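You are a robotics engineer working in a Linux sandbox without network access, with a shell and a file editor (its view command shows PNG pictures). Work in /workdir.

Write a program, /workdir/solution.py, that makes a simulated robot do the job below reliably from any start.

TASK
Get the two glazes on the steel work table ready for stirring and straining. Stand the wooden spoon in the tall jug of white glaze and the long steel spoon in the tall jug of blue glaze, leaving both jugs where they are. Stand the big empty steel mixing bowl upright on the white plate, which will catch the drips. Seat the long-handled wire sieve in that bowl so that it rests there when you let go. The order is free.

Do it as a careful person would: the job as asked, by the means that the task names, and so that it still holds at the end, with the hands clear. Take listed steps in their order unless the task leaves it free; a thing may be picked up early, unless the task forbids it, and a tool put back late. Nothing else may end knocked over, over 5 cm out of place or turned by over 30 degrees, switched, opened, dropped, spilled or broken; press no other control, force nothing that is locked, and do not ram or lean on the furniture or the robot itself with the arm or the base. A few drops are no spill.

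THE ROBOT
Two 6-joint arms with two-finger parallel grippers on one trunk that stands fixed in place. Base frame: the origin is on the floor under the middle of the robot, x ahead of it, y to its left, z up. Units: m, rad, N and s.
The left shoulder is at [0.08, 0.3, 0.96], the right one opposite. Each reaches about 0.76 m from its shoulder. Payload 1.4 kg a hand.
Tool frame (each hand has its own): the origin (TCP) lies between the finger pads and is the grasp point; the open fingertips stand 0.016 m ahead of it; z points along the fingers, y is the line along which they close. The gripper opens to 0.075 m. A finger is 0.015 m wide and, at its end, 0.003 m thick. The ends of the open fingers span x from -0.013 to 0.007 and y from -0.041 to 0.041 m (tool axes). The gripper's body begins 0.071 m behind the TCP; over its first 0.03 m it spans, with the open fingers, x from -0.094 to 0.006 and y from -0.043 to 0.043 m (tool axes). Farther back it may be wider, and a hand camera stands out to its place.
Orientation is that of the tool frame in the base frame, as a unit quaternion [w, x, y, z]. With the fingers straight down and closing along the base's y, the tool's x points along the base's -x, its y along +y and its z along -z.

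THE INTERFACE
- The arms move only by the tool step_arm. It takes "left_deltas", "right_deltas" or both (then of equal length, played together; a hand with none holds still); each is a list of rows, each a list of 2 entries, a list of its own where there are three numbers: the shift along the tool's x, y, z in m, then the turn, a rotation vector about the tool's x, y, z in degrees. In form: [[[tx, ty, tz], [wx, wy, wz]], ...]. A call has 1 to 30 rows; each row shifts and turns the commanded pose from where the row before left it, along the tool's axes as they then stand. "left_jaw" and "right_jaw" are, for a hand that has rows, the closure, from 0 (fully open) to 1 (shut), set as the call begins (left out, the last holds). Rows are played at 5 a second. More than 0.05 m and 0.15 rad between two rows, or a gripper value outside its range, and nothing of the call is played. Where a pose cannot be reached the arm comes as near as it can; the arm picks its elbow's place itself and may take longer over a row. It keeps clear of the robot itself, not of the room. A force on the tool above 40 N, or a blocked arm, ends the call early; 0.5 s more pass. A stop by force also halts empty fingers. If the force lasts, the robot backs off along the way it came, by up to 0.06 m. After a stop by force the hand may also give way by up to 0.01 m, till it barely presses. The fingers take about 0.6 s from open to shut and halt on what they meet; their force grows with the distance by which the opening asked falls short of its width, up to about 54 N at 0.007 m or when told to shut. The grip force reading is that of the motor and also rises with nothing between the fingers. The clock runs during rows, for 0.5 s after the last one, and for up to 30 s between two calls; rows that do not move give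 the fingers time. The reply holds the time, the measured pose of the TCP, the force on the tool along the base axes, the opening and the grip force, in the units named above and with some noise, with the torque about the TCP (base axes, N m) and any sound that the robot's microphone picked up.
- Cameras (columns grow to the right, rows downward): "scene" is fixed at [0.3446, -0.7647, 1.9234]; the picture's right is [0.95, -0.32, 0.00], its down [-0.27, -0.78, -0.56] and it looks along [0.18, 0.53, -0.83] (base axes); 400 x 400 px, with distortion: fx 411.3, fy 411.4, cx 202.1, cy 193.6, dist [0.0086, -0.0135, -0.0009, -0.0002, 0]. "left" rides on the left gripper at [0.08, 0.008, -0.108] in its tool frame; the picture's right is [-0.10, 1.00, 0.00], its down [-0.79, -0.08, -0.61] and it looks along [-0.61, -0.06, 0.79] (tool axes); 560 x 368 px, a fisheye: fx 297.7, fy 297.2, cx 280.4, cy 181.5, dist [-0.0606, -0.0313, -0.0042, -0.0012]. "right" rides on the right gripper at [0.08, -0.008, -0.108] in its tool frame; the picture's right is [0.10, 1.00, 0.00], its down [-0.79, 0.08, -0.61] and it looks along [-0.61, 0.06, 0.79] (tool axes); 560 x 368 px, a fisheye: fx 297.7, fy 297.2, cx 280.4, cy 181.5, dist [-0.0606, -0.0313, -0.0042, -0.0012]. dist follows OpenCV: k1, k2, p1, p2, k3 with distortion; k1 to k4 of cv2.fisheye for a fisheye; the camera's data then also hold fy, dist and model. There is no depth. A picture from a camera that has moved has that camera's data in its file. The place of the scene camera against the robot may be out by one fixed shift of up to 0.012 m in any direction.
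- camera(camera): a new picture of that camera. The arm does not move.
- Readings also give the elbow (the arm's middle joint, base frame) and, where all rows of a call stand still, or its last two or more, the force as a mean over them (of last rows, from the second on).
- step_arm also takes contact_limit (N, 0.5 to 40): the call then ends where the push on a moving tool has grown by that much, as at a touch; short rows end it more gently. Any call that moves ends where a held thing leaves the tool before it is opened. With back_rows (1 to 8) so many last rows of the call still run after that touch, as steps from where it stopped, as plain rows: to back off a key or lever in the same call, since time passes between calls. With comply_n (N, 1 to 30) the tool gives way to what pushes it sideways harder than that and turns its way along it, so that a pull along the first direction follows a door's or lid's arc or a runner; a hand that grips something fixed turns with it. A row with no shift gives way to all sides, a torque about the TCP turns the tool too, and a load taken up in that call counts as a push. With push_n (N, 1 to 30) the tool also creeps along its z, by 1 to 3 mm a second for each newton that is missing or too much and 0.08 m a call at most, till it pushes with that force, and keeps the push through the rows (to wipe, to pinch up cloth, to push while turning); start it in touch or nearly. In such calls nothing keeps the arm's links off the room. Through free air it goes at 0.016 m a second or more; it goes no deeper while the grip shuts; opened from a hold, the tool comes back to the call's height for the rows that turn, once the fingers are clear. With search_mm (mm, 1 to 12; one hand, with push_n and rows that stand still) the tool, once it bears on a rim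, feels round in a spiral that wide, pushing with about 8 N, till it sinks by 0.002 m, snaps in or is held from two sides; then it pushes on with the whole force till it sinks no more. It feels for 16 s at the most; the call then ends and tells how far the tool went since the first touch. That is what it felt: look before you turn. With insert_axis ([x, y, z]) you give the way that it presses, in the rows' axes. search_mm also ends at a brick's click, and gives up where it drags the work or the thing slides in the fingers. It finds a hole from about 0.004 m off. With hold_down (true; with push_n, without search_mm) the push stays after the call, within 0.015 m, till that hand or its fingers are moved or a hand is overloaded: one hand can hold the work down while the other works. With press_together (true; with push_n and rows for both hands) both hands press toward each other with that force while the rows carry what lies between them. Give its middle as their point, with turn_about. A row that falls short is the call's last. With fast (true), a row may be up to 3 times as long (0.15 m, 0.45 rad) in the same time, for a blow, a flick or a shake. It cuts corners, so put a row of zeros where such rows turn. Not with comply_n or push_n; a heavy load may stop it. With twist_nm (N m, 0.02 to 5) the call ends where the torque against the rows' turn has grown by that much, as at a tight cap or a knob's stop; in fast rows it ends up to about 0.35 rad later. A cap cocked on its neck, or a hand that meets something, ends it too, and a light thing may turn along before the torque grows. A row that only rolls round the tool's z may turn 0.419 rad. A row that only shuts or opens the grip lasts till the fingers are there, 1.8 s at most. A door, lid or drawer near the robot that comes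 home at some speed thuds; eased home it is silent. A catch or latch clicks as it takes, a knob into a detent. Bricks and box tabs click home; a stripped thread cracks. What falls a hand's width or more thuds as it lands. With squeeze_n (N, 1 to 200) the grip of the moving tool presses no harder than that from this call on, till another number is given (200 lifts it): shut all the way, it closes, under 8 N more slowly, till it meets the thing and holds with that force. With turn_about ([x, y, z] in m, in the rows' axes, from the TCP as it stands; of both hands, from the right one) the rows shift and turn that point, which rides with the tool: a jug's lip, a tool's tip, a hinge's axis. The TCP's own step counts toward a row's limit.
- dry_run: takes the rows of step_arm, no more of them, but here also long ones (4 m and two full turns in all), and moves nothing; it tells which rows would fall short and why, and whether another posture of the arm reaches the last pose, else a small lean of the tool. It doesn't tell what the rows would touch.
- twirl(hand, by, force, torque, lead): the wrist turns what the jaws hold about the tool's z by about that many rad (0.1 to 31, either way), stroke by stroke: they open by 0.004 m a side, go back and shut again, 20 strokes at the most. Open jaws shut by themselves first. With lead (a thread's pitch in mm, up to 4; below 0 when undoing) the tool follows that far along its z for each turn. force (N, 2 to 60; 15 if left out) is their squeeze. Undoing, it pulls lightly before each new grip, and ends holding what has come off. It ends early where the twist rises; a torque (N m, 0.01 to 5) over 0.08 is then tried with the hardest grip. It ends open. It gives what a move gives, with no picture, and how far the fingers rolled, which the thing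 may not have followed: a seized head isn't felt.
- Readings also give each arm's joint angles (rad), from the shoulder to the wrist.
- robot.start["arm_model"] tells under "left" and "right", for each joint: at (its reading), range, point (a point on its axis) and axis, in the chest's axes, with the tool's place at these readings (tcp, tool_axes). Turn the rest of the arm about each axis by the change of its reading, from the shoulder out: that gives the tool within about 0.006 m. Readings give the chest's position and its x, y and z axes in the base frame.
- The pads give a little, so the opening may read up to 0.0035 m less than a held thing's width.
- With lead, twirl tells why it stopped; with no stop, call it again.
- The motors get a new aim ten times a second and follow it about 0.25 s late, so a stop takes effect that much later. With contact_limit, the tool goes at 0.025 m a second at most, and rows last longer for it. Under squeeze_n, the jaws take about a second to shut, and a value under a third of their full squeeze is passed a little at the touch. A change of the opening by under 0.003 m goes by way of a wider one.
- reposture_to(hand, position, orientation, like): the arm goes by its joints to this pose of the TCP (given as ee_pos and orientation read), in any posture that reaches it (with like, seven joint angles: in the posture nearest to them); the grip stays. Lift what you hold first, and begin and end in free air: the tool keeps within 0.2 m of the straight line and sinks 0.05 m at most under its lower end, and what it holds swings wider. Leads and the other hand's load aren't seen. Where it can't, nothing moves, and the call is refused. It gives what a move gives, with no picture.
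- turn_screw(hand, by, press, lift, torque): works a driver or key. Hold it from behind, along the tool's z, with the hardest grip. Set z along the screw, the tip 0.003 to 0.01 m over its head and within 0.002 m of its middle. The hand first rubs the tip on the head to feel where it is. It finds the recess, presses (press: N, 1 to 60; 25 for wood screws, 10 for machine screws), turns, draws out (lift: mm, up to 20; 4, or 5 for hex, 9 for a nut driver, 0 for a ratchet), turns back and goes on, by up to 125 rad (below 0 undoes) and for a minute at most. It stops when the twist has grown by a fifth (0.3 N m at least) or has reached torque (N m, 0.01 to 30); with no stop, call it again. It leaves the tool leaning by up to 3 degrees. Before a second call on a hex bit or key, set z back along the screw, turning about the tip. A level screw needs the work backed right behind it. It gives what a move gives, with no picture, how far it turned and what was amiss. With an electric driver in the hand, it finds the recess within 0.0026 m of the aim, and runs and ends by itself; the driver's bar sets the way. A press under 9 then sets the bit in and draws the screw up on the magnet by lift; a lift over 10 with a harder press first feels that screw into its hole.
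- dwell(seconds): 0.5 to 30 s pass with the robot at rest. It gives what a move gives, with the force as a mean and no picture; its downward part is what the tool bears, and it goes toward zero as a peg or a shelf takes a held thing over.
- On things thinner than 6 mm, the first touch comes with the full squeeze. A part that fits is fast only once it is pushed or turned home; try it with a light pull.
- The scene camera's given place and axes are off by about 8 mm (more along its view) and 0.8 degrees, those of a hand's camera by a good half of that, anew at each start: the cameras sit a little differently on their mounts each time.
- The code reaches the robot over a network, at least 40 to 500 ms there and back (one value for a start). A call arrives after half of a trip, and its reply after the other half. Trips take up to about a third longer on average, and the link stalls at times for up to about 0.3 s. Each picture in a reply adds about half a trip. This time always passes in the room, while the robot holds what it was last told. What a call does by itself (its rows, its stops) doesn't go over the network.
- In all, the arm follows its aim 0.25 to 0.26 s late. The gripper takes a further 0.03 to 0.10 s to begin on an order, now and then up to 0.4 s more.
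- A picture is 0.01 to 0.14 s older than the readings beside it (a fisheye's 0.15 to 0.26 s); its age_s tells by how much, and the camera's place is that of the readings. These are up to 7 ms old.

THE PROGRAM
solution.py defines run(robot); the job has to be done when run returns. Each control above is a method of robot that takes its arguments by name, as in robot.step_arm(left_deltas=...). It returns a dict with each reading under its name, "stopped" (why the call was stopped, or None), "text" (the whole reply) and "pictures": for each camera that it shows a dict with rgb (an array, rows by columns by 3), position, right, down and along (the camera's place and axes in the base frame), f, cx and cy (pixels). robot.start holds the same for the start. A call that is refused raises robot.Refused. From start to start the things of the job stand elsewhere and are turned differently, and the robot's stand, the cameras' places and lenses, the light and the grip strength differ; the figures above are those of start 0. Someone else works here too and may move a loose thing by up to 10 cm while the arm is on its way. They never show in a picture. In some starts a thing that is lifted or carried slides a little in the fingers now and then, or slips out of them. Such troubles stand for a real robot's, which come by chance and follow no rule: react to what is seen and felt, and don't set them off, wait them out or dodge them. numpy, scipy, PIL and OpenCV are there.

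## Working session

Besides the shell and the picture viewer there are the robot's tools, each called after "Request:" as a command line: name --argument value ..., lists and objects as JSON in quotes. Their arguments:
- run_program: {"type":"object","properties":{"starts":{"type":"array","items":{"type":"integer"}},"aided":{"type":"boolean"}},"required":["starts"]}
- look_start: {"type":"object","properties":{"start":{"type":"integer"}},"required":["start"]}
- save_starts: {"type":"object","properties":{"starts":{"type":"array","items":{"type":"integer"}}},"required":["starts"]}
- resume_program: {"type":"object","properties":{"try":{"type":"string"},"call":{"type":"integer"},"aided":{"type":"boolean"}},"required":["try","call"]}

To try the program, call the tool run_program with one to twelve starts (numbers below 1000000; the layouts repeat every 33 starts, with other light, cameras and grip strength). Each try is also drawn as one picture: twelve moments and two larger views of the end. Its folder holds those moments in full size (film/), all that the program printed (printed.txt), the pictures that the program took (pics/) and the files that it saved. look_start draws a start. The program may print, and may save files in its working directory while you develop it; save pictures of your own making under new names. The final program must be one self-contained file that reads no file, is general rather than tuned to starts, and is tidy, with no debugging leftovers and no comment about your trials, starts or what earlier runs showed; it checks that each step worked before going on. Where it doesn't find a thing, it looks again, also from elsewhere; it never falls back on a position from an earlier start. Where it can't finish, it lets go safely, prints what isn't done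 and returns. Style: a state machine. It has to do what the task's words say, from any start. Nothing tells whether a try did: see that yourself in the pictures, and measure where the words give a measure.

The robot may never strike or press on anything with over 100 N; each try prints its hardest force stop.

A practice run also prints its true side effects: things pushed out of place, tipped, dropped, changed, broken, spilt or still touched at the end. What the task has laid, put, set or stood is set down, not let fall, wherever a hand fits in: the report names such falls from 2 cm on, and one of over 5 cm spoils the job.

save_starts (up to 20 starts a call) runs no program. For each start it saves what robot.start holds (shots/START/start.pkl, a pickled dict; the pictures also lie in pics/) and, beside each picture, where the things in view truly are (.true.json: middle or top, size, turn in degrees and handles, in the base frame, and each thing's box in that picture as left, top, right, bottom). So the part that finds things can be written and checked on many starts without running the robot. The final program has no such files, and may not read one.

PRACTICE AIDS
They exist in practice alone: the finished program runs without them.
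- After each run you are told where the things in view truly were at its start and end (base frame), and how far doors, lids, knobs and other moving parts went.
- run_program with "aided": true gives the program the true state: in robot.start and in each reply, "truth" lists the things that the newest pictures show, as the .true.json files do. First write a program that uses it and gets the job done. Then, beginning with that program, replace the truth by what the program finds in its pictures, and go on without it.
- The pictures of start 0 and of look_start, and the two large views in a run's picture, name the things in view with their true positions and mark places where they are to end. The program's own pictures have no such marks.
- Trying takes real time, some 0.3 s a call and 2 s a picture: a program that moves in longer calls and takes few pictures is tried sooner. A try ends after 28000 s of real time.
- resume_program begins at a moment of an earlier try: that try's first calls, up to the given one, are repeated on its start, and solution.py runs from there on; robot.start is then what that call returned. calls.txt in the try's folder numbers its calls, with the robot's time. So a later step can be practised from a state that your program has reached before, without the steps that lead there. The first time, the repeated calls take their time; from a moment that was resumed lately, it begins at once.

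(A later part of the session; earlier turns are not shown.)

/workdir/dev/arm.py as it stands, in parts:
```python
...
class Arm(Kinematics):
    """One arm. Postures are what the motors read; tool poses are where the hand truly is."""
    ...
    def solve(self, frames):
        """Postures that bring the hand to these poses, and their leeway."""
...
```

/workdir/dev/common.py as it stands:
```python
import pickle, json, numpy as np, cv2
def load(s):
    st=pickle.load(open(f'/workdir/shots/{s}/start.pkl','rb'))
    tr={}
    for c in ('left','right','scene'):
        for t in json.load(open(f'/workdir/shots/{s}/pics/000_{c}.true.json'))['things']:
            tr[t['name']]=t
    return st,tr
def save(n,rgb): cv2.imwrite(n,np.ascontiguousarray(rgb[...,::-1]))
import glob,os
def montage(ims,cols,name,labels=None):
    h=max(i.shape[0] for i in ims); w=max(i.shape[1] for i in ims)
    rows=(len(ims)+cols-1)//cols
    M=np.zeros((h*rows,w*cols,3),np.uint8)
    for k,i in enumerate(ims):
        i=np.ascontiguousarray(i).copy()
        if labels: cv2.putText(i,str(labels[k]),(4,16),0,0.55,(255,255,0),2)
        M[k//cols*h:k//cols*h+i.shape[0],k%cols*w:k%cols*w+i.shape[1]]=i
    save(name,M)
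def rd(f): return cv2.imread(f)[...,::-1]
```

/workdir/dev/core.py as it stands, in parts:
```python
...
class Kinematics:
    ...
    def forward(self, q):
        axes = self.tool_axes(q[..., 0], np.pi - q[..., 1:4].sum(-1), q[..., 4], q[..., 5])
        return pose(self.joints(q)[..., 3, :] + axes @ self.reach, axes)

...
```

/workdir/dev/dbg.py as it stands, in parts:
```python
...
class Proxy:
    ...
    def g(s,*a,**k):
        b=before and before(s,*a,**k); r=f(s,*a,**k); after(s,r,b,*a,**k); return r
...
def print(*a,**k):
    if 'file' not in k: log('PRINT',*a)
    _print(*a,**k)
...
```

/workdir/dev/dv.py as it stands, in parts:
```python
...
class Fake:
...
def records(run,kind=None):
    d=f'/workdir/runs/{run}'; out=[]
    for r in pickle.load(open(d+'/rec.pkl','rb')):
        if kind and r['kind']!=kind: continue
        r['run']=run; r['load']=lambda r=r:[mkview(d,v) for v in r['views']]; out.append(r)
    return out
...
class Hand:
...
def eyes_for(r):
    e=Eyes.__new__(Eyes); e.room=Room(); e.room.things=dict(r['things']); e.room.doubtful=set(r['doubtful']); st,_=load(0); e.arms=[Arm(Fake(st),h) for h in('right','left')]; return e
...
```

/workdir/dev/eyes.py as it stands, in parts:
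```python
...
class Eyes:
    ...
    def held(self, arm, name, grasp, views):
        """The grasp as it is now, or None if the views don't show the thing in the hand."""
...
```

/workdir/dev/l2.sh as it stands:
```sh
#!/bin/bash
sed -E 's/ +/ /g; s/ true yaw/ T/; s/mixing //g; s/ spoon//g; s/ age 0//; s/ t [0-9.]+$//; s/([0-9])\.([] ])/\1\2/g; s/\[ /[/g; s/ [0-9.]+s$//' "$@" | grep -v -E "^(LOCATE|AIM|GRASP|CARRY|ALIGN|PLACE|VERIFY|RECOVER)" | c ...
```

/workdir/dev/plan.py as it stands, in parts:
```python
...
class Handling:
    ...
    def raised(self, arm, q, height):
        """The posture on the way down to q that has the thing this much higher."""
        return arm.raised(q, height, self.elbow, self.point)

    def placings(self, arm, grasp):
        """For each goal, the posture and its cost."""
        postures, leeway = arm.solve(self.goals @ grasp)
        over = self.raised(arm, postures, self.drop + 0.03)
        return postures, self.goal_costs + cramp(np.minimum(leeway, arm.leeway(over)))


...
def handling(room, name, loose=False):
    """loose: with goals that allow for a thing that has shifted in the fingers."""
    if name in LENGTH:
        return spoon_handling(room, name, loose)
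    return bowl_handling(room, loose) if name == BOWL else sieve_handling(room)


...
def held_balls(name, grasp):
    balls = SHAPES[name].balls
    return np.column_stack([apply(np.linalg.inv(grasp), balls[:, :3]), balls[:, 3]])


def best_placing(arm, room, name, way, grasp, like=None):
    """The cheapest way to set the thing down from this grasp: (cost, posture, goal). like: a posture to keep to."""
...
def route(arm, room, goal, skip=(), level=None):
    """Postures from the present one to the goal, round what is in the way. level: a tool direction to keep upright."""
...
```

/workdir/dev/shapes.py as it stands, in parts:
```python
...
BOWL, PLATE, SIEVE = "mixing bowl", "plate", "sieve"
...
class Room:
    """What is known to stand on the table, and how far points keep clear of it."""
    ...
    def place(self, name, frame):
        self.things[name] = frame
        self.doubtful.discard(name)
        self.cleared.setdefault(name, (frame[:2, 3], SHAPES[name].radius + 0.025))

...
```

```bash
cd /workdir/dev; for s in 95 98; do ./l2.sh ../runs/016_start$s/log.txt; echo; done
```

```text
SURVEY None call 0
 calibrated right [1 -3.9 -0.6 2 ]
 calibrated left [-0.2 -1.4 1.1 2.6]
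 search bowl True 0.72 at [0.592 -0.499 0.9 ] yaw 0 tilt 0 ERR [-8 1 1] T 90 tilt 0
 search blue jug True 0.48 at [0.46 -0.111 0.9 ] yaw 14 tilt 0 ERR [0 2 0] T 16 tilt 0
 search plate True 0.86 at [0.458 0.113 0.9 ] yaw -1 tilt 0 ERR [-7 3 0] T 90 tilt 0 age 5
 search sieve True 0.63 at [0.456 0.375 0.9 ] yaw 90 tilt 0 ERR [-5 2 1] h [-7 2 0] T 90 tilt 0
 search white jug True 0.28 at [0.424 -0.27 0.9 ] yaw 103 tilt 0 ERR [-4 -37 -0] T -75 tilt 0
 search wooden True 0.74 at [0.397 -0.476 0.9 ] yaw 91 tilt 0 ERR [-13 4 0] h [-12 4 0] T 90 tilt 0
 search steel True 0.92 at [0.46 -0.497 0.9 ] yaw 89 tilt 0 ERR [-10 3 -1] h [-10 3 0] T 90 tilt 0
 aligned scene [1 -1 -13] [-1.4 -0.3 0 ]
 bottles [0.424 -0.81 ] [0.436 -0.756]
APPROACH bowl call 46
 plan right direct [-0.114 0.041 0.108] [0.2 -0.07 -0.98] [-27 26 54 84 2 82]
 recheck bowl 0.93 seen 146 at [0.592 -0.499 0.9 ] yaw -0 tilt 0 ERR [-8 1 1] T 90 tilt 0
 !!MOVED bowl [0.6, -0.5, 0.962] 90.0 0 -> [0.604, -0.56, 0.962] 90.0 0 calls 50 51
 recheck bowl 0.14 seen 137 None
PRINT AIM: the bowl is not where it was
 grip 0.05 -> 0.0502 call 54
 search bowl True 0.87 at [0.596 -0.561 0.9 ] yaw 1 tilt 0 ERR [-8 -1 1] T 90 tilt 0
APPROACH bowl call 69
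 plan right direct [-0.105 0.06 0.108] [0.18 -0.1 -0.98] [-31 33 44 87 1 88]
 recheck bowl 0.92 seen 144 at [0.593 -0.559 0.9 ] yaw 0 tilt 0 ERR [-11 1 1] T 90 tilt 0
 recheck bowl 0.86 seen 137 at [0.595 -0.56 0.9 ] yaw 1 tilt 0 ERR [-9 0 1] T 90 tilt 0
 grip 0.0 -> 0.0151 call 81
 over change inf [44 26 54 85 -2 99]
 held bowl 0.36 shift [-10 -4 -6] turn [-1 -2 6] open 0.0151 at [0.445 0.068 1.053] yaw 59 tilt 13 ERR [-2 -5 7] T 149 tilt 14
 recheck plate 0.68 seen 55 at [0.462 0.104 0.9 ] yaw -1 tilt 0 ERR [-3 -6 0] T 90 tilt 0
 over change 0.08 [47 29 49 87 -1 100]
 grip 0.05 -> 0.0502 call 91
 search bowl True 0.80 at [0.462 0.125 0.905] yaw -1 tilt 0 ERR [-3 2 1] T 150 tilt 0
APPROACH wooden call 107
 plan right direct [-0.101 0 0.018] [-0.17 -0 -0.98] [-41 35 58 77 -7 47]
 recheck wooden 0.57 seen 42 at [0.405 -0.48 0.9 ] yaw 92 tilt 0 ERR [-5 -0 0] h [-4 -0 0] T 90 tilt 0
 recheck wooden 0.76 seen 30 at [0.405 -0.483 0.9 ] yaw 92 tilt 0 ERR [-5 -3 0] h [-3 -3 0] T 90 tilt 0
 grip 0.0 -> 0.011 call 118
 over change inf [30 -22 127 -39 -56 -18]
 held wooden 0.46 shift [-1 6 11] turn [1 -3 1] open 0.0113 at [0.349 -0.332 1.329] yaw 28 tilt 112 ERR [3 -3 11] h [3 -4 11] T 27 tilt 114
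 recheck white jug 0.44 seen 92 at [0.432 -0.265 0.9 ] yaw 103 tilt 0 ERR [4 -32 -0] T -75 tilt 0
 over change 0.17 [28 -24 126 -29 -54 -14]
 held wooden 0.47 shift [-2 -1 5] turn [0 1 0] open 0.0113 at [0.35 -0.332 1.319] yaw 31 tilt 110 ERR [3 -8 14] h [5 -9 14] T 29 tilt 112
 recheck white jug 0.44 seen 92 at [0.432 -0.265 0.9 ] yaw 103 tilt 0 ERR [4 -32 -0] T -75 tilt 0
 over change 0.08 [29 -24 128 -33 -55 -16]
 grip 0.036 -> 0.0362 call 134
 standing wooden 0.78 at [0.455 -0.287 1.054] yaw 157 tilt 106 ERR [-12 0 4] h [-13 2 4] T 157 tilt 75
APPROACH steel call 149
 plan right direct [-0.086 0 0.018] [-0.17 -0 -0.98] [-37 51 30 89 -8 52]
 recheck steel 1.18 seen 48 at [0.461 -0.502 0.9 ] yaw 90 tilt 0 ERR [-9 -2 -1] h [-9 -2 0] T 90 tilt 0
 recheck steel 1.11 seen 42 at [0.468 -0.505 0.9 ] yaw 91 tilt 0 ERR [-2 -5 -1] h [-1 -5 0] T 90 tilt 0
 grip 0.0 -> 0.0159 call 162
 over change inf [46 -5 122 -47 -51 -15]
 held steel 0.52 shift [7 2 10] turn [-1 1 -1] open 0.0159 at [0.424 -0.156 1.312] yaw 47 tilt 111 ERR [-1 -6 11] h [-0 -7 12] T 44 tilt 110
 recheck blue jug 0.18 seen 105 at [0.455 -0.109 0.9 ] yaw 14 tilt 0 ERR [-5 4 0] T 16 tilt 0
 over change 0.21 [45 -12 134 -57 -41 -15]
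 held steel 0.54 shift [1 0 4] turn [-1 2 0] open 0.0159 at [0.391 -0.167 1.319] yaw 43 tilt 120 ERR [-2 -7 13] h [1 -7 14] T 39 tilt 119
 recheck blue jug 0.19 seen 105 at [0.455 -0.109 0.9 ] yaw 14 tilt 0 ERR [-5 4 0] T 16 tilt 0
 over change 0.09 [46 -11 135 -62 -42 -17]
 grip 0.036 -> 0.036 call 179
 standing steel 0.33 at [0.415 -0.12 1.039] yaw 14 tilt 101 ERR [-9 -7 1] h [-7 -8 1] T 9 tilt 106
 search steel False 0.51 at [0.356 -0.135 0.9 ] yaw -86 tilt 0 ERR [-59 -18 -126] h [-52 20 -162] T 9 tilt 106
 standing steel 0.38 at [0.415 -0.116 1.039] yaw 11 tilt 103 ERR [-10 -0 1] h [-8 -1 1] T 9 tilt 106
 search steel False 0.50 at [0.357 -0.134 0.9 ] yaw -86 tilt 0 ERR [-58 -17 -126] h [-52 21 -162] T 9 tilt 106
 standing steel 0.50 at [0.416 -0.128 1.039] yaw 25 tilt 103 ERR [-9 -14 1] h [-7 -16 1] T 9 tilt 106
APPROACH sieve call 234
 plan left TURN [0.18 0 0.061] [0.24 -0.08 -0.97] [35 39 42 86 8 -58]
 recheck sieve 0.65 seen 61 at [0.461 0.371 0.9 ] yaw 89 tilt 0 ERR [1 -2 1] h [1 -2 0] T 90 tilt 0
 recheck sieve 0.67 seen 63 at [0.462 0.37 0.9 ] yaw 90 tilt 0 ERR [2 -3 1] h [2 -3 0] T 90 tilt 0
 grip 0.034 -> 0.0342 call 245
TURN sieve call 245
 grip 0.06 -> 0.06 call 247
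 search sieve True 0.62 at [0.486 0.39 0.9 ] yaw 145 tilt 0 ERR [-1 1 1] h [-1 0 0] T 145 tilt 0
APPROACH sieve call 262
 plan left direct [0.165 0 0.062] [-0.72 -0 -0.69] [48 8 91 71 -47 76]
 recheck sieve 0.56 seen 124 at [0.491 0.387 0.9 ] yaw 145 tilt 0 ERR [4 -2 1] h [5 -2 0] T 145 tilt 0
 recheck sieve 0.56 seen 107 at [0.491 0.386 0.9 ] yaw 145 tilt 0 ERR [4 -2 1] h [5 -2 0] T 145 tilt 0
 grip 0.0 -> 0.0255 call 274
 over change inf [-4 -2 79 86 -18 42]
 held sieve 0.44 shift [-1 1 -10] turn [0 -1 1] open 0.0255 at [0.404 0.164 1.084] yaw 133 tilt 19 ERR [-0 -5 8] h [2 -3 8] T 135 tilt 19
 recheck bowl 0.63 seen 142 at [0.463 0.121 0.905] yaw -1 tilt 0 ERR [-2 -2 1] T 150 tilt 0
 over change 0.03 [-5 -2 80 85 -17 41]
 !!MOVED bowl [0.465, 0.123, 0.967] 150.0 0 -> [0.463, 0.125, 0.97] 150.0 3 calls 282 283
 !!MOVED bowl [0.462, 0.125, 0.97] 150.0 3 -> [0.465, 0.123, 0.967] 150.0 0 calls 284 285
 grip 0.06 -> 0.0606 call 285
 search bowl True 0.76 at [0.462 0.124 0.905] yaw 0 tilt 0 ERR [-3 1 1] T 150 tilt 0
 seated 0.25 at [0.449 0.165 0.927] yaw 104 tilt 23 ERR [22 16 3] h [60 37 0] T 131 tilt 24
 search sieve False 0.17 at [0.284 0.216 0.9 ] yaw -74 tilt 0 ERR [-120 -30 -43] h [-31 -205 -87] T 131 tilt 24
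 search bowl True 0.74 at [0.462 0.125 0.905] yaw -1 tilt 0 ERR [-3 2 1] T 150 tilt 0
 seated 0.62 at [0.442 0.163 0.931] yaw 130 tilt 24 ERR [-4 3 8] h [-4 2 8] T 131 tilt 24
REVIEW sieve call 314
 search bowl True 0.60 at [0.462 0.128 0.905] yaw 0 tilt 0 ERR [-3 5 1] T 150 tilt 0
 standing wooden 0.73 at [0.454 -0.288 1.054] yaw 157 tilt 107 ERR [-12 0 3] h [-13 2 3] T 157 tilt 75
 standing steel 0.43 at [0.418 -0.127 1.04 ] yaw 29 tilt 105 ERR [-6 -14 1] h [-5 -17 1] T 9 tilt 106
 search bowl True 0.60 at [0.462 0.128 0.905] yaw 0 tilt 0 ERR [-3 5 1] T 150 tilt 0
 seated 0.59 at [0.44 0.164 0.936] yaw 130 tilt 25 ERR [-7 3 13] h [-8 2 13] T 131 tilt 24
FINISH sieve call 332
END 334 595.6 {'bowl': 2, 'wooden': 1, 'steel': 2, 'sieve': 3} cpu 72

SURVEY None call 0
 calibrated right [0.1 -1.6 -0.1 -0.3]
 calibrated left [0.5 -1.1 -0.7 1.8]
 search bowl True 0.70 at [0.653 -0.33 0.9 ] yaw 0 tilt 0 ERR [-1 2 1] T 2 tilt 0
 search blue jug True 0.49 at [0.46 0.092 0.9 ] yaw 16 tilt 0 ERR [-0 5 0] T 16 tilt 0
 search plate True 0.87 at [0.46 0.311 0.9 ] yaw -1 tilt 0 ERR [-5 1 0] T 90 tilt 0 age 3
 search sieve True 0.54 at [0.535 0.638 0.9 ] yaw 180 tilt 0 ERR [-6 -2 1] h [-6 -1 0] T -180 tilt 0
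 search white jug True 0.51 at [0.437 -0.065 0.9 ] yaw -74 tilt 0 ERR [0 4 -0] T -75 tilt 0
 search wooden True 0.79 at [0.404 -0.278 0.9 ] yaw 90 tilt 0 ERR [-6 2 0] h [-6 2 0] T 90 tilt 0
 search steel True 0.91 at [0.646 -0.199 0.9 ] yaw 3 tilt 0 ERR [-3 3 -1] h [-2 3 0] T 2 tilt 0
 aligned scene [1 -0 -3] [0.3 -1.4 -0.1]
 bottles [0.425 -0.498] [0.427 -0.605] [0.439 -0.551]
APPROACH bowl call 46
 plan right direct [0 0.121 0.108] [0.87 -0.1 -0.49] [14 33 62 24 -18 -3]
 recheck bowl 0.99 seen 102 at [0.653 -0.328 0.9 ] yaw -0 tilt 0 ERR [-1 4 1] T 2 tilt 0
 recheck bowl 0.92 seen 124 at [0.652 -0.329 0.9 ] yaw 0 tilt 0 ERR [-2 3 1] T 2 tilt 0
 grip 0.0 -> 0.014 call 60
 !!MOVED steel [0.649, -0.202, 0.911] 2.0 0 -> [0.648, -0.196, 0.911] -2.0 17 calls 61 62
 over change inf [59 52 28 42 29 -31]
 held bowl 0.51 shift [6 -2 0] turn [2 -4 3] open 0.0127 at [0.438 0.291 1.006] yaw 97 tilt 10 ERR [1 -4 4] T 99 tilt 10
 recheck plate 1.14 seen 50 at [0.462 0.309 0.9 ] yaw -1 tilt 0 ERR [-3 -1 0] T 90 tilt 0
PRINT ALIGN: right hand out of reach, approached as far as the arm can
 !!MOVED bowl [0.255, 0.348, 1.082] 120.0 13 -> [0.657, -0.109, 1.177] 42.0 24 calls 65 66
 !!MOVED bowl [0.657, -0.109, 1.177] 42.0 24 -> [0.655, -0.279, 1.003] -2.0 26 calls 66 67
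 !!MOVED bowl [0.655, -0.279, 1.003] -2.0 26 -> [0.679, -0.272, 0.972] 0.0 15 calls 67 68
 !!MOVED bowl [0.679, -0.272, 0.972] 0.0 15 -> [0.687, -0.267, 0.969] 2.0 10 calls 68 69
 grip 0.05 -> 0.0502 call 69
 !!MOVED bowl [0.687, -0.267, 0.969] 2.0 10 -> [0.688, -0.272, 0.967] 0.0 7 calls 69 70
 search bowl True 0.54 at [0.684 -0.279 0.9 ] yaw -1 tilt 0 ERR [-4 -7 -4] T 0 tilt 7
APPROACH bowl call 84
 plan right direct [-0.093 0.078 0.108] [0.64 0.6 -0.49] [3 22 77 25 33 -35]
 recheck bowl 0.70 seen 100 at [0.685 -0.275 0.9 ] yaw -1 tilt 0 ERR [-3 -3 -4] T 0 tilt 7
 recheck bowl 0.54 seen 122 at [0.685 -0.271 0.9 ] yaw -1 tilt 0 ERR [-3 1 -4] T 0 tilt 7
 grip 0.0 -> 0.017 call 100
 over change inf [59 52 28 42 29 -31]
 held bowl 0.52 shift [-3 2 -5] turn [4 -3 -1] open 0.0165 at [0.443 0.292 1.007] yaw 46 tilt 12 ERR [0 -5 2] T 52 tilt 14
 recheck plate 1.17 seen 52 at [0.462 0.309 0.9 ] yaw -1 tilt 0 ERR [-3 -1 0] T 90 tilt 0
 over change 0.09 [59 50 34 40 30 -35]
 grip 0.05 -> 0.0502 call 111
 search bowl True 0.94 at [0.457 0.322 0.905] yaw -0 tilt 0 ERR [-3 0 1] T 61 tilt 0
APPROACH wooden call 127
 plan right direct [-0.101 0 0.018] [-0.17 -0 -0.98] [-15 17 84 75 -10 75]
 recheck wooden 0.79 seen 101 at [0.408 -0.279 0.9 ] yaw 91 tilt 0 ERR [-2 1 0] h [-1 1 0] T 90 tilt 0
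 recheck wooden 0.77 seen 93 at [0.408 -0.277 0.9 ] yaw 91 tilt 0 ERR [-2 3 0] h [-0 3 0] T 90 tilt 0
 grip 0.0 -> 0.0111 call 143
 STOP 144 stopped in row 13 (right hand): the held thing left the tool; the comm 
PRINT CARRY: stopped in row 13 (right hand): the held thing left the tool; the commanded pose is now the measured one
 grip 0.036 -> 0.0359 call 145
 search wooden True 0.74 at [0.409 -0.284 0.9 ] yaw 90 tilt 0 ERR [-6 3 0] h [-6 4 0] T 90 tilt 0
APPROACH wooden call 160
 plan right direct [-0.101 0 0.019] [-0.26 -0 -0.97] [-14 18 83 74 -14 76]
 recheck wooden 0.80 seen 101 at [0.413 -0.284 0.9 ] yaw 91 tilt 0 ERR [-2 3 0] h [-1 4 0] T 90 tilt 0
 recheck wooden 0.80 seen 99 at [0.414 -0.285 0.9 ] yaw 92 tilt 0 ERR [-1 2 0] h [0 3 0] T 90 tilt 0
 grip 0.0 -> 0.0111 call 173
 over change inf [38 -17 138 -59 -11 -5]
 held wooden 0.28 shift [4 1 7] turn [0 -2 1] open 0.0111 at [0.363 -0.123 1.344] yaw 36 tilt 138 ERR [3 2 12] h [3 1 10] T 36 tilt 136
 recheck white jug 0.46 seen 112 at [0.439 -0.066 0.9 ] yaw -74 tilt 0 ERR [1 1 -0] T -71 tilt 0
 over change 0.12 [39 -21 138 -52 -12 -6]
 held wooden 0.28 shift [1 1 2] turn [0 0 -0] open 0.0111 at [0.35 -0.132 1.343] yaw 36 tilt 136 ERR [5 3 12] h [5 2 11] T 36 tilt 135
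 recheck white jug 0.46 seen 112 at [0.44 -0.066 0.9 ] yaw -74 tilt 0 ERR [2 1 -0] T -71 tilt 0
 over change 0.01 [38 -22 139 -52 -11 -5]
 grip 0.036 -> 0.0362 call 187
 standing wooden 0.66 at [0.403 -0.082 1.046] yaw 25 tilt 104 ERR [-1 2 -6] h [-1 1 -6] T 22 tilt 104
APPROACH steel call 202
 plan right TURN [-0.076 0 0.019] [0.34 0 -0.94] [11 50 33 75 -3 8]
 recheck steel 0.82 seen 164 at [0.646 -0.194 0.9 ] yaw -0 tilt 0 ERR [-2 1 -1] h [-2 -0 -1] T -2 tilt 17
 recheck steel 0.83 seen 145 at [0.645 -0.197 0.9 ] yaw -1 tilt 0 ERR [-3 -2 -1] h [-3 -3 -1] T -2 tilt 17
 grip 0.0 -> 0.0151 call 216
TURN steel call 216
 grip 0.036 -> 0.0362 call 219
 search steel True 0.99 at [0.565 -0.27 0.9 ] yaw 63 tilt 0 ERR [-1 3 -1] h [-1 4 -1] T 65 tilt 13
APPROACH steel call 234
 plan right direct [-0.086 0 0.02 ] [0.26 -0 -0.97] [-16 38 57 80 15 102]
 recheck steel 1.02 seen 135 at [0.565 -0.272 0.9 ] yaw 64 tilt 0 ERR [-1 1 -1] h [-1 2 -1] T 65 tilt 13
 recheck steel 0.98 seen 116 at [0.561 -0.274 0.9 ] yaw 65 tilt 0 ERR [-5 -1 -1] h [-5 -1 -1] T 65 tilt 13
 grip 0.0 -> 0.0159 call 248
 over change inf [49 6 88 4 -13 3]
 held steel 0.42 shift [-1 1 4] turn [-0 -0 -0] open 0.0159 at [0.429 0.054 1.316] yaw 46 tilt 123 ERR [1 -0 16] h [2 -0 16] T 44 tilt 121
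 recheck blue jug 0.41 seen 119 at [0.458 0.088 0.9 ] yaw 16 tilt 0 ERR [-1 -0 0] T 16 tilt 0
 over change 0.01 [49 5 89 4 -13 3]
 grip 0.036 -> 0.0356 call 259
 standing steel 0.49 at [0.493 0.116 1.019] yaw -152 tilt 74 ERR [-0 1 -10] h [3 2 -13] T -147 tilt 75
APPROACH sieve call 275
 plan left direct [0.165 0 0.062] [-0.78 -0 -0.63] [58 19 81 46 -41 45]
 recheck sieve 0.58 seen 121 at [0.54 0.639 0.9 ] yaw 180 tilt 0 ERR [-1 -1 1] h [-1 -1 0] T -180 tilt 0
 recheck sieve 0.61 seen 116 at [0.541 0.638 0.9 ] yaw 179 tilt 0 ERR [-0 -2 1] h [-0 -1 0] T -180 tilt 0
 grip 0.0 -> 0.0257 call 288
 over change inf [31 -8 84 89 -24 57]
 held sieve 0.37 shift [4 -0 -5] turn [-0 4 1] open 0.0257 at [0.379 0.345 1.064] yaw 158 tilt 29 ERR [-7 1 -3] h [-5 2 -0] T 160 tilt 28
 recheck bowl 0.77 seen 138 at [0.455 0.323 0.905] yaw -0 tilt 0 ERR [-5 1 1] T 61 tilt 0
 over change 0.07 [32 -9 86 86 -28 56]
 grip 0.06 -> 0.0594 call 299
 search bowl True 0.88 at [0.457 0.322 0.905] yaw -0 tilt 0 ERR [-3 0 1] T 61 tilt 0
 seated 0.66 at [0.425 0.344 0.927] yaw 150 tilt 24 ERR [-1 0 4] h [-1 0 5] T 150 tilt 24
REVIEW sieve call 314
 search bowl True 0.86 at [0.456 0.322 0.905] yaw 0 tilt 0 ERR [-4 0 1] T 61 tilt 0
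 standing wooden 0.74 at [0.404 -0.076 1.053] yaw 23 tilt 103 ERR [0 6 1] h [1 7 1] T 22 tilt 104
 standing steel 0.45 at [0.491 0.119 1.034] yaw -146 tilt 76 ERR [-2 4 5] h [-1 4 3] T -147 tilt 75
 search bowl True 0.86 at [0.456 0.322 0.905] yaw 0 tilt 0 ERR [-4 0 1] T 61 tilt 0
 seated 0.61 at [0.425 0.345 0.927] yaw 150 tilt 24 ERR [-1 1 4] h [-1 0 5] T 150 tilt 24
FINISH sieve call 332
END 334 754.8 {'bowl': 2, 'wooden': 2, 'steel': 2, 'sieve': 1} cpu 68
```

```bash
cd /workdir/dev; for s in 93 41; do ./l2.sh ../runs/016_start$s/log.txt | grep -E "held|standing|seated|MOVED|PRINT|STOP|recheck|END|jug True|over" | cut -c1-130; echo; done; sed -n 58,72p ../runs/016_start98/calls.txt; ls ../runs/016_start98 ../runs/016_start98/film; grep -n "white glaze" ../runs/016_start98/*.txt | head -3 | cut -c1-200
```

```text
 search blue jug True 0.52 at [0.459 -0.118 0.9 ] yaw 16 tilt 0 ERR [-1 -5 0] T 16 tilt 0
 search white jug True 0.27 at [0.434 -0.274 0.9 ] yaw -72 tilt 0 ERR [-4 -5 -0] T -75 tilt 0
 recheck bowl 1.01 seen 139 at [0.655 -0.529 0.9 ] yaw 1 tilt 0 ERR [-5 2 1] T -3 tilt 0
 recheck bowl 0.95 seen 127 at [0.656 -0.527 0.9 ] yaw 1 tilt 0 ERR [-4 4 1] T -3 tilt 0
 !!MOVED bowl [0.66, -0.531, 0.962] -3.0 0 -> [0.659, -0.516, 0.964] 4.0 2 calls 58 59
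 over change inf [51 23 61 79 -13 -102]
 held bowl 0.53 shift [-5 -2 -9] turn [3 2 -4] open 0.0167 at [0.424 0.086 1.056] yaw 70 tilt 14 ERR [-1 -1 9] T 69 tilt 14
 recheck plate 1.08 seen 99 at [0.461 0.107 0.9 ] yaw -0 tilt 0 ERR [-4 -3 0] T 90 tilt 0
 over change 0.04 [49 23 64 77 -14 -104]
 recheck wooden 0.64 seen 51 at [0.405 -0.479 0.9 ] yaw 92 tilt 0 ERR [-5 1 0] h [-4 1 0] T 90 tilt 0
 recheck wooden 0.71 seen 55 at [0.408 -0.484 0.9 ] yaw 91 tilt 0 ERR [-2 -4 0] h [-1 -4 0] T 90 tilt 0
 over change inf [30 -21 136 -58 -49 -23]
 held wooden 0.45 shift [-8 -0 1] turn [1 -4 1] open 0.0111 at [0.33 -0.332 1.336] yaw 22 tilt 122 ERR [4 1 2] h [5 0 2] T 20 tilt
 recheck white jug 0.39 seen 79 at [0.431 -0.272 0.9 ] yaw -72 tilt 0 ERR [-7 -4 -0] T -75 tilt 0
 over change 0.19 [29 -24 135 -47 -50 -19]
 held wooden 0.47 shift [-4 -1 -2] turn [0 -0 0] open 0.0111 at [0.329 -0.327 1.319] yaw 24 tilt 119 ERR [1 -0 5] h [1 -1 3] T 23 
 recheck white jug 0.38 seen 79 at [0.431 -0.273 0.9 ] yaw -72 tilt 0 ERR [-7 -4 -0] T -75 tilt 0
 over change 0.01 [29 -24 135 -46 -49 -19]
 standing wooden 0.66 at [0.4 -0.276 1.039] yaw -14 tilt 88 ERR [-13 0 3] h [-11 -1 3] T -11 tilt 119
 recheck steel 0.69 seen 165 at [0.657 -0.4 0.9 ] yaw -4 tilt 0 ERR [-10 1 -1] h [-10 1 0] T -3 tilt 0
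 recheck steel 0.56 seen 162 at [0.658 -0.398 0.9 ] yaw -6 tilt 0 ERR [-9 3 -1] h [-9 5 0] T -3 tilt 0
 recheck steel 0.81 seen 123 at [0.537 -0.48 0.9 ] yaw 42 tilt 0 ERR [-8 -4 -1] h [-7 -4 0] T 43 tilt 0
 recheck steel 0.95 seen 118 at [0.537 -0.482 0.9 ] yaw 43 tilt 0 ERR [-8 -6 -1] h [-7 -6 0] T 43 tilt 0
 over change inf [34 -26 127 -18 -20 -1]
 held steel 0.50 shift [0 -0 4] turn [-0 -5 0] open 0.0165 at [0.383 -0.169 1.319] yaw 30 tilt 136 ERR [-3 -1 5] h [-1 -3 7] T 25 
 recheck blue jug 0.38 seen 93 at [0.454 -0.115 0.9 ] yaw 16 tilt 0 ERR [-6 -3 0] T 16 tilt 0
 over change 0.17 [34 -27 123 -8 -21 1]
 held steel 0.31 shift [-3 0 -4] turn [-1 -1 -1] open 0.0165 at [0.373 -0.174 1.307] yaw 28 tilt 133 ERR [-6 -4 8] h [-3 -4 9] T 2
 recheck blue jug 0.39 seen 93 at [0.454 -0.116 0.9 ] yaw 16 tilt 0 ERR [-6 -3 0] T 16 tilt 0
 over change 0.03 [34 -26 122 -7 -21 2]
 standing steel 0.47 at [0.43 -0.127 1.04 ] yaw 17 tilt 109 ERR [-4 -3 4] h [-2 -4 4] T 15 tilt 111
 recheck sieve 0.50 seen 138 at [0.535 0.435 0.9 ] yaw 180 tilt 0 ERR [-6 -4 1] h [-6 -3 0] T -180 tilt 0
 recheck sieve 0.49 seen 141 at [0.534 0.438 0.9 ] yaw 179 tilt 0 ERR [-7 -1 1] h [-7 2 0] T -180 tilt 0
 !!MOVED bowl [0.463, 0.106, 0.967] 63.0 0 -> [0.459, 0.11, 0.971] 65.0 5 calls 214 215
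 over change inf [-10 -5 82 83 -15 41]
 held sieve 0.45 shift [-1 -1 -8] turn [1 28 0] open 0.0251 at [0.378 0.189 1.024] yaw 141 tilt 34 ERR [-9 2 5] h [-6 4 7] T 143 t
 recheck bowl 0.76 seen 118 at [0.452 0.104 0.905] yaw -0 tilt 0 ERR [-7 -6 -3] T 65 tilt 5
 !!MOVED bowl [0.459, 0.11, 0.971] 65.0 5 -> [0.464, 0.107, 0.967] 65.0 0 calls 218 219
 over change 0.53 [8 -11 97 65 -46 59]
 held sieve 0.43 shift [-4 -1 5] turn [1 1 -0] open 0.0251 at [0.409 0.133 1.068] yaw 127 tilt 27 ERR [-6 1 4] h [-3 3 6] T 129 ti
 recheck bowl 0.75 seen 104 at [0.458 0.104 0.905] yaw -0 tilt 0 ERR [-6 -3 1] T 65 tilt 0
 over change 0.03 [9 -13 99 64 -46 60]
 seated 0.63 at [0.442 0.137 0.929] yaw 122 tilt 21 ERR [-7 -2 5] h [-8 -1 0] T 122 tilt 24
 standing wooden 0.77 at [0.416 -0.278 1.046] yaw -12 tilt 111 ERR [-4 -3 7] h [-1 -5 8] T -11 tilt 119
 standing steel 0.54 at [0.426 -0.131 1.038] yaw 10 tilt 107 ERR [-8 -8 2] h [-6 -7 2] T 15 tilt 111
 seated 0.67 at [0.444 0.135 0.927] yaw 121 tilt 24 ERR [-3 -6 4] h [-2 -6 3] T 122 tilt 24
END 262 466.8 {'bowl': 1, 'wooden': 1, 'steel': 2, 'sieve': 1} cpu 60

 search blue jug True 0.43 at [0.514 -0.058 0.9 ] yaw 16 tilt 0 ERR [4 5 0] T 16 tilt 0
 search white jug True 0.30 at [0.491 -0.217 0.9 ] yaw -81 tilt 0 ERR [6 2 -0] T -75 tilt 0
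 recheck bowl 1.07 seen 162 at [0.652 -0.453 0.9 ] yaw 1 tilt 0 ERR [2 -3 1] T 90 tilt 0
 recheck bowl 1.05 seen 144 at [0.651 -0.453 0.9 ] yaw 1 tilt 0 ERR [1 -3 1] T 90 tilt 0
 over change inf [42 40 35 86 11 109]
 held bowl 0.53 shift [-9 -5 -6] turn [0 4 6] open 0.0161 at [0.48 0.124 1.04 ] yaw 50 tilt 12 ERR [-4 -6 3] T 140 tilt 12
 recheck plate 1.31 seen 45 at [0.513 0.154 0.9 ] yaw -0 tilt 0 ERR [-2 -6 0] T 90 tilt 0
 over change 0.13 [46 39 38 82 4 105]
 held bowl 0.44 shift [-0 -2 2] turn [-0 0 0] open 0.0157 at [0.479 0.132 1.035] yaw 55 tilt 12 ERR [-3 -7 2] T 143 tilt 12
 recheck plate 1.33 seen 46 at [0.513 0.153 0.9 ] yaw -0 tilt 0 ERR [-2 -7 0] T 90 tilt 0
 over change 0.06 [46 40 35 85 3 105]
 recheck wooden 0.79 seen 76 at [0.461 -0.433 0.9 ] yaw 90 tilt 0 ERR [1 -3 0] h [1 -3 0] T 90 tilt 0
 recheck wooden 0.85 seen 59 at [0.46 -0.434 0.9 ] yaw 90 tilt 0 ERR [-0 -4 0] h [-0 -4 0] T 90 tilt 0
 over change inf [23 -20 135 -50 -22 -9]
 held wooden 0.48 shift [4 -4 1] turn [-0 -3 -2] open 0.0112 at [0.399 -0.258 1.335] yaw 14 tilt 136 ERR [-2 -5 5] h [-2 -4 5] T 1
 recheck white jug 0.44 seen 98 at [0.487 -0.225 0.9 ] yaw -81 tilt 0 ERR [2 -6 -0] T -75 tilt 0
 over change 0.07 [24 -20 138 -54 -24 -8]
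 standing wooden 0.61 at [0.453 -0.214 1.036] yaw -1 tilt 74 ERR [6 0 -6] h [5 1 -7] T 4 tilt 112
 recheck steel 1.20 seen 110 at [0.524 -0.456 0.9 ] yaw 91 tilt 0 ERR [4 -6 -1] h [4 -6 0] T 90 tilt 0
 recheck steel 1.19 seen 78 at [0.52 -0.458 0.9 ] yaw 90 tilt 0 ERR [0 -8 -1] h [0 -8 0] T 90 tilt 0
 recheck steel 1.05 seen 125 at [0.527 -0.41 0.9 ] yaw 58 tilt 0 ERR [2 -0 -1] h [3 0 0] T 58 tilt 0
 recheck steel 1.06 seen 105 at [0.529 -0.412 0.9 ] yaw 58 tilt 0 ERR [4 -2 -1] h [4 -1 0] T 58 tilt 0
 over change inf [30 -7 120 -35 -5 -1]
 held steel 0.25 shift [3 -1 1] turn [-0 0 -2] open 0.0161 at [0.46 -0.096 1.316] yaw 26 tilt 131 ERR [-5 -1 2] h [-4 -0 3] T 27 t
 recheck blue jug 0.20 seen 103 at [0.51 -0.064 0.9 ] yaw 16 tilt 0 ERR [0 -1 0] T 16 tilt 0
 over change 0.04 [30 -7 119 -35 -4 2]
 standing steel 0.42 at [0.48 -0.076 1.029] yaw 46 tilt 70 ERR [8 7 1] h [11 3 0] T 26 tilt 112
 recheck sieve 0.68 seen 62 at [0.512 0.423 0.9 ] yaw 89 tilt 0 ERR [-5 1 1] h [-4 1 0] T 89 tilt 0
 recheck sieve 0.70 seen 65 at [0.513 0.426 0.9 ] yaw 89 tilt 0 ERR [-5 4 1] h [-4 4 0] T 89 tilt 0
 recheck sieve 0.43 seen 122 at [0.549 0.433 0.9 ] yaw 142 tilt 0 ERR [4 -2 1] h [7 -0 0] T 144 tilt 0
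 recheck sieve 0.50 seen 108 at [0.546 0.433 0.9 ] yaw 143 tilt 0 ERR [2 -2 1] h [4 -1 0] T 144 tilt 0
 over change inf [-4 -1 77 84 -12 39]
 held sieve 0.47 shift [-0 -2 -9] turn [-1 1 4] open 0.0255 at [0.435 0.194 1.075] yaw 142 tilt 18 ERR [-2 -5 7] h [1 -1 8] T 145 
 recheck bowl 0.62 seen 133 at [0.508 0.16 0.905] yaw -0 tilt 0 ERR [-3 -4 1] T 143 tilt 0
 over change 0.04 [-3 -0 79 82 -14 37]
 !!MOVED bowl [0.508, 0.166, 0.97] 143.0 3 -> [0.511, 0.164, 0.967] 143.0 0 calls 242 243
 seated 0.67 at [0.474 0.19 0.931] yaw 143 tilt 23 ERR [-8 -3 8] h [-10 -4 6] T 143 tilt 24
 standing wooden 0.54 at [0.464 -0.215 1.041] yaw 4 tilt 105 ERR [6 -1 -6] h [5 -2 -7] T 4 tilt 112
 standing steel 0.48 at [0.498 -0.07 1.028] yaw 31 tilt 117 ERR [16 -1 -9] h [14 -3 -10] T 26 tilt 112
 seated 0.57 at [0.483 0.2 0.926] yaw 140 tilt 22 ERR [2 9 2] h [3 13 -1] T 143 tilt 24
END 278 544.6 {'bowl': 1, 'wooden': 1, 'steel': 2, 'sieve': 2} cpu 62

58 146.8 s step_arm
59 149.4 s step_arm
60 151.7 s step_arm
61 155.3 s step_arm
62 162.4 s step_arm
63 162.9 s camera
64 163.5 s camera
65 166.9 s step_arm
66 173.9 s step_arm
67 177.2 s step_arm
68 180.9 s step_arm
69 183.8 s step_arm
70 185.9 s step_arm
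71 190.6 s step_arm
72 191.0 s camera
../runs/016_start98:
calls.txt
film
film.png
log.txt
pics
printed.txt
rec.pkl
solution.py

../runs/016_start98/film:
00_0s.png
01_50s.png
02_91s.png
03_163s.png
04_248s.png
05_328s.png
06_418s.png
07_487s.png
08_557s.png
09_638s.png
10_699s.png
11_755s.png
```

```bash
cd /workdir/dev; export OMP_NUM_THREADS=1; cat > p3.py <<'E'
from dv import *
st,tr=load(32); R=Arm(Fake(st),'right'); R.turn_error=np.radians([0.1,-1.6,-0.1,-0.3])
r=records('016_start98','held')[0]; e=eyes_for(r); vs=r['load'](); hand=Hand(r['args'][0]); g=e.held(hand,BOWL,r['args'][2],vs)
room=Room()
for k,v in r['things'].items(): room.place(k,v)
room.doubtful.add(BOWL)
like=np.radians([59,52,28,42,29,-31]); way=handling(room,BOWL,True)
c,q,goal=best_placing(R,room,BOWL,way,g,like); print(c,np.degrees(q),goal)
P,C=way.placings(R,g); D=4*((P-like)**2).sum(1); L=R.solve(way.goals@g)[1]
for i in np.argsort(C+D)[:8]: print(np.degrees(P[i]).round(),'%.2f %.2f %.2f'%(C[i],D[i],way.goal_costs[i]),L[i].round(2))
print(np.degrees(way.raised(R,q,0.14)),np.degrees(R.solve(hand.T)[0]),hand.T)
R.load=held_balls(BOWL,g); R.load[:,3]+=0.12*np.linalg.norm(R.load[:,:3],axis=1); R.jaw=0
R.posture=lambda:R.solve(hand.T)[0]
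p=route(R,room,way.raised(R,q,0.14),(BOWL,),g[2,:3])
for x in p[::2]: print(np.degrees(x).round(),R.forward(x)[:3,3])
E
python p3.py
```

```text
2.128195314646367 [ 61.85  54.98  19.27  51.54  23.7  -37.72] [[-0.16 -0.98 -0.07  0.46]
 [ 0.99 -0.17  0.    0.31]
 [-0.01 -0.07  1.    0.91]
 [ 0.    0.    0.    1.  ]]
[ 59.  50.  29.  43.  29. -34.] 0.76 0.02 0.44 0.15
[ 58.  50.  29.  46.  34. -39.] 0.75 0.15 0.44 0.16
[ 61.  52.  27.  43.  24. -30.] 0.91 0.04 0.44 0.13
[ 61.  46.  38.  37.  25. -37.] 0.90 0.24 0.89 0.23
[ 63.  48.  36.  36.  20. -32.] 0.94 0.25 0.89 0.21
[ 59.  46.  38.  40.  31. -41.] 0.90 0.30 0.89 0.23
[ 56.  51.  27.  50.  39. -45.] 0.90 0.46 0.44 0.14
[ 64.  50.  32.  36.  15. -28.] 1.05 0.35 0.89 0.18
[ 61.85  42.27  19.27  51.54  23.7  -37.72] [ 59.52  39.76  29.13  47.18  29.03 -28.77] [[ 0.26 -0.96 -0.03  0.32]
 [-0.39 -0.13  0.91  0.26]
 [-0.88 -0.23 -0.41  1.12]
 [ 0.    0.    0.    1.  ]]
[ 65.  37.  27.  47.  32. -31.] [0.26 0.28 1.16]
[ 71.  35.  24.  48.  35. -34.] [0.18 0.28 1.21]
[ 76.  33.  22.  49.  37. -36.] [0.13 0.28 1.24]
[ 78.  32.  21.  49.  38. -38.] [0.1  0.28 1.26]
[ 79.  31.  21.  49.  38. -38.] [0.09 0.27 1.26]
[ 78.  31.  22.  49.  37. -37.] [0.1  0.27 1.26]
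[ 76.  30.  24.  49.  35. -36.] [0.12 0.27 1.25]
[ 74.  31.  26.  49.  33. -35.] [0.15 0.27 1.23]
[ 72.  32.  26.  49.  31. -35.] [0.18 0.27 1.21]
[ 69.  34.  26.  49.  29. -35.] [0.21 0.27 1.2 ]
[ 67.  36.  24.  50.  27. -36.] [0.24 0.28 1.19]
[ 65.  40.  21.  51.  26. -37.] [0.28 0.28 1.17]
```

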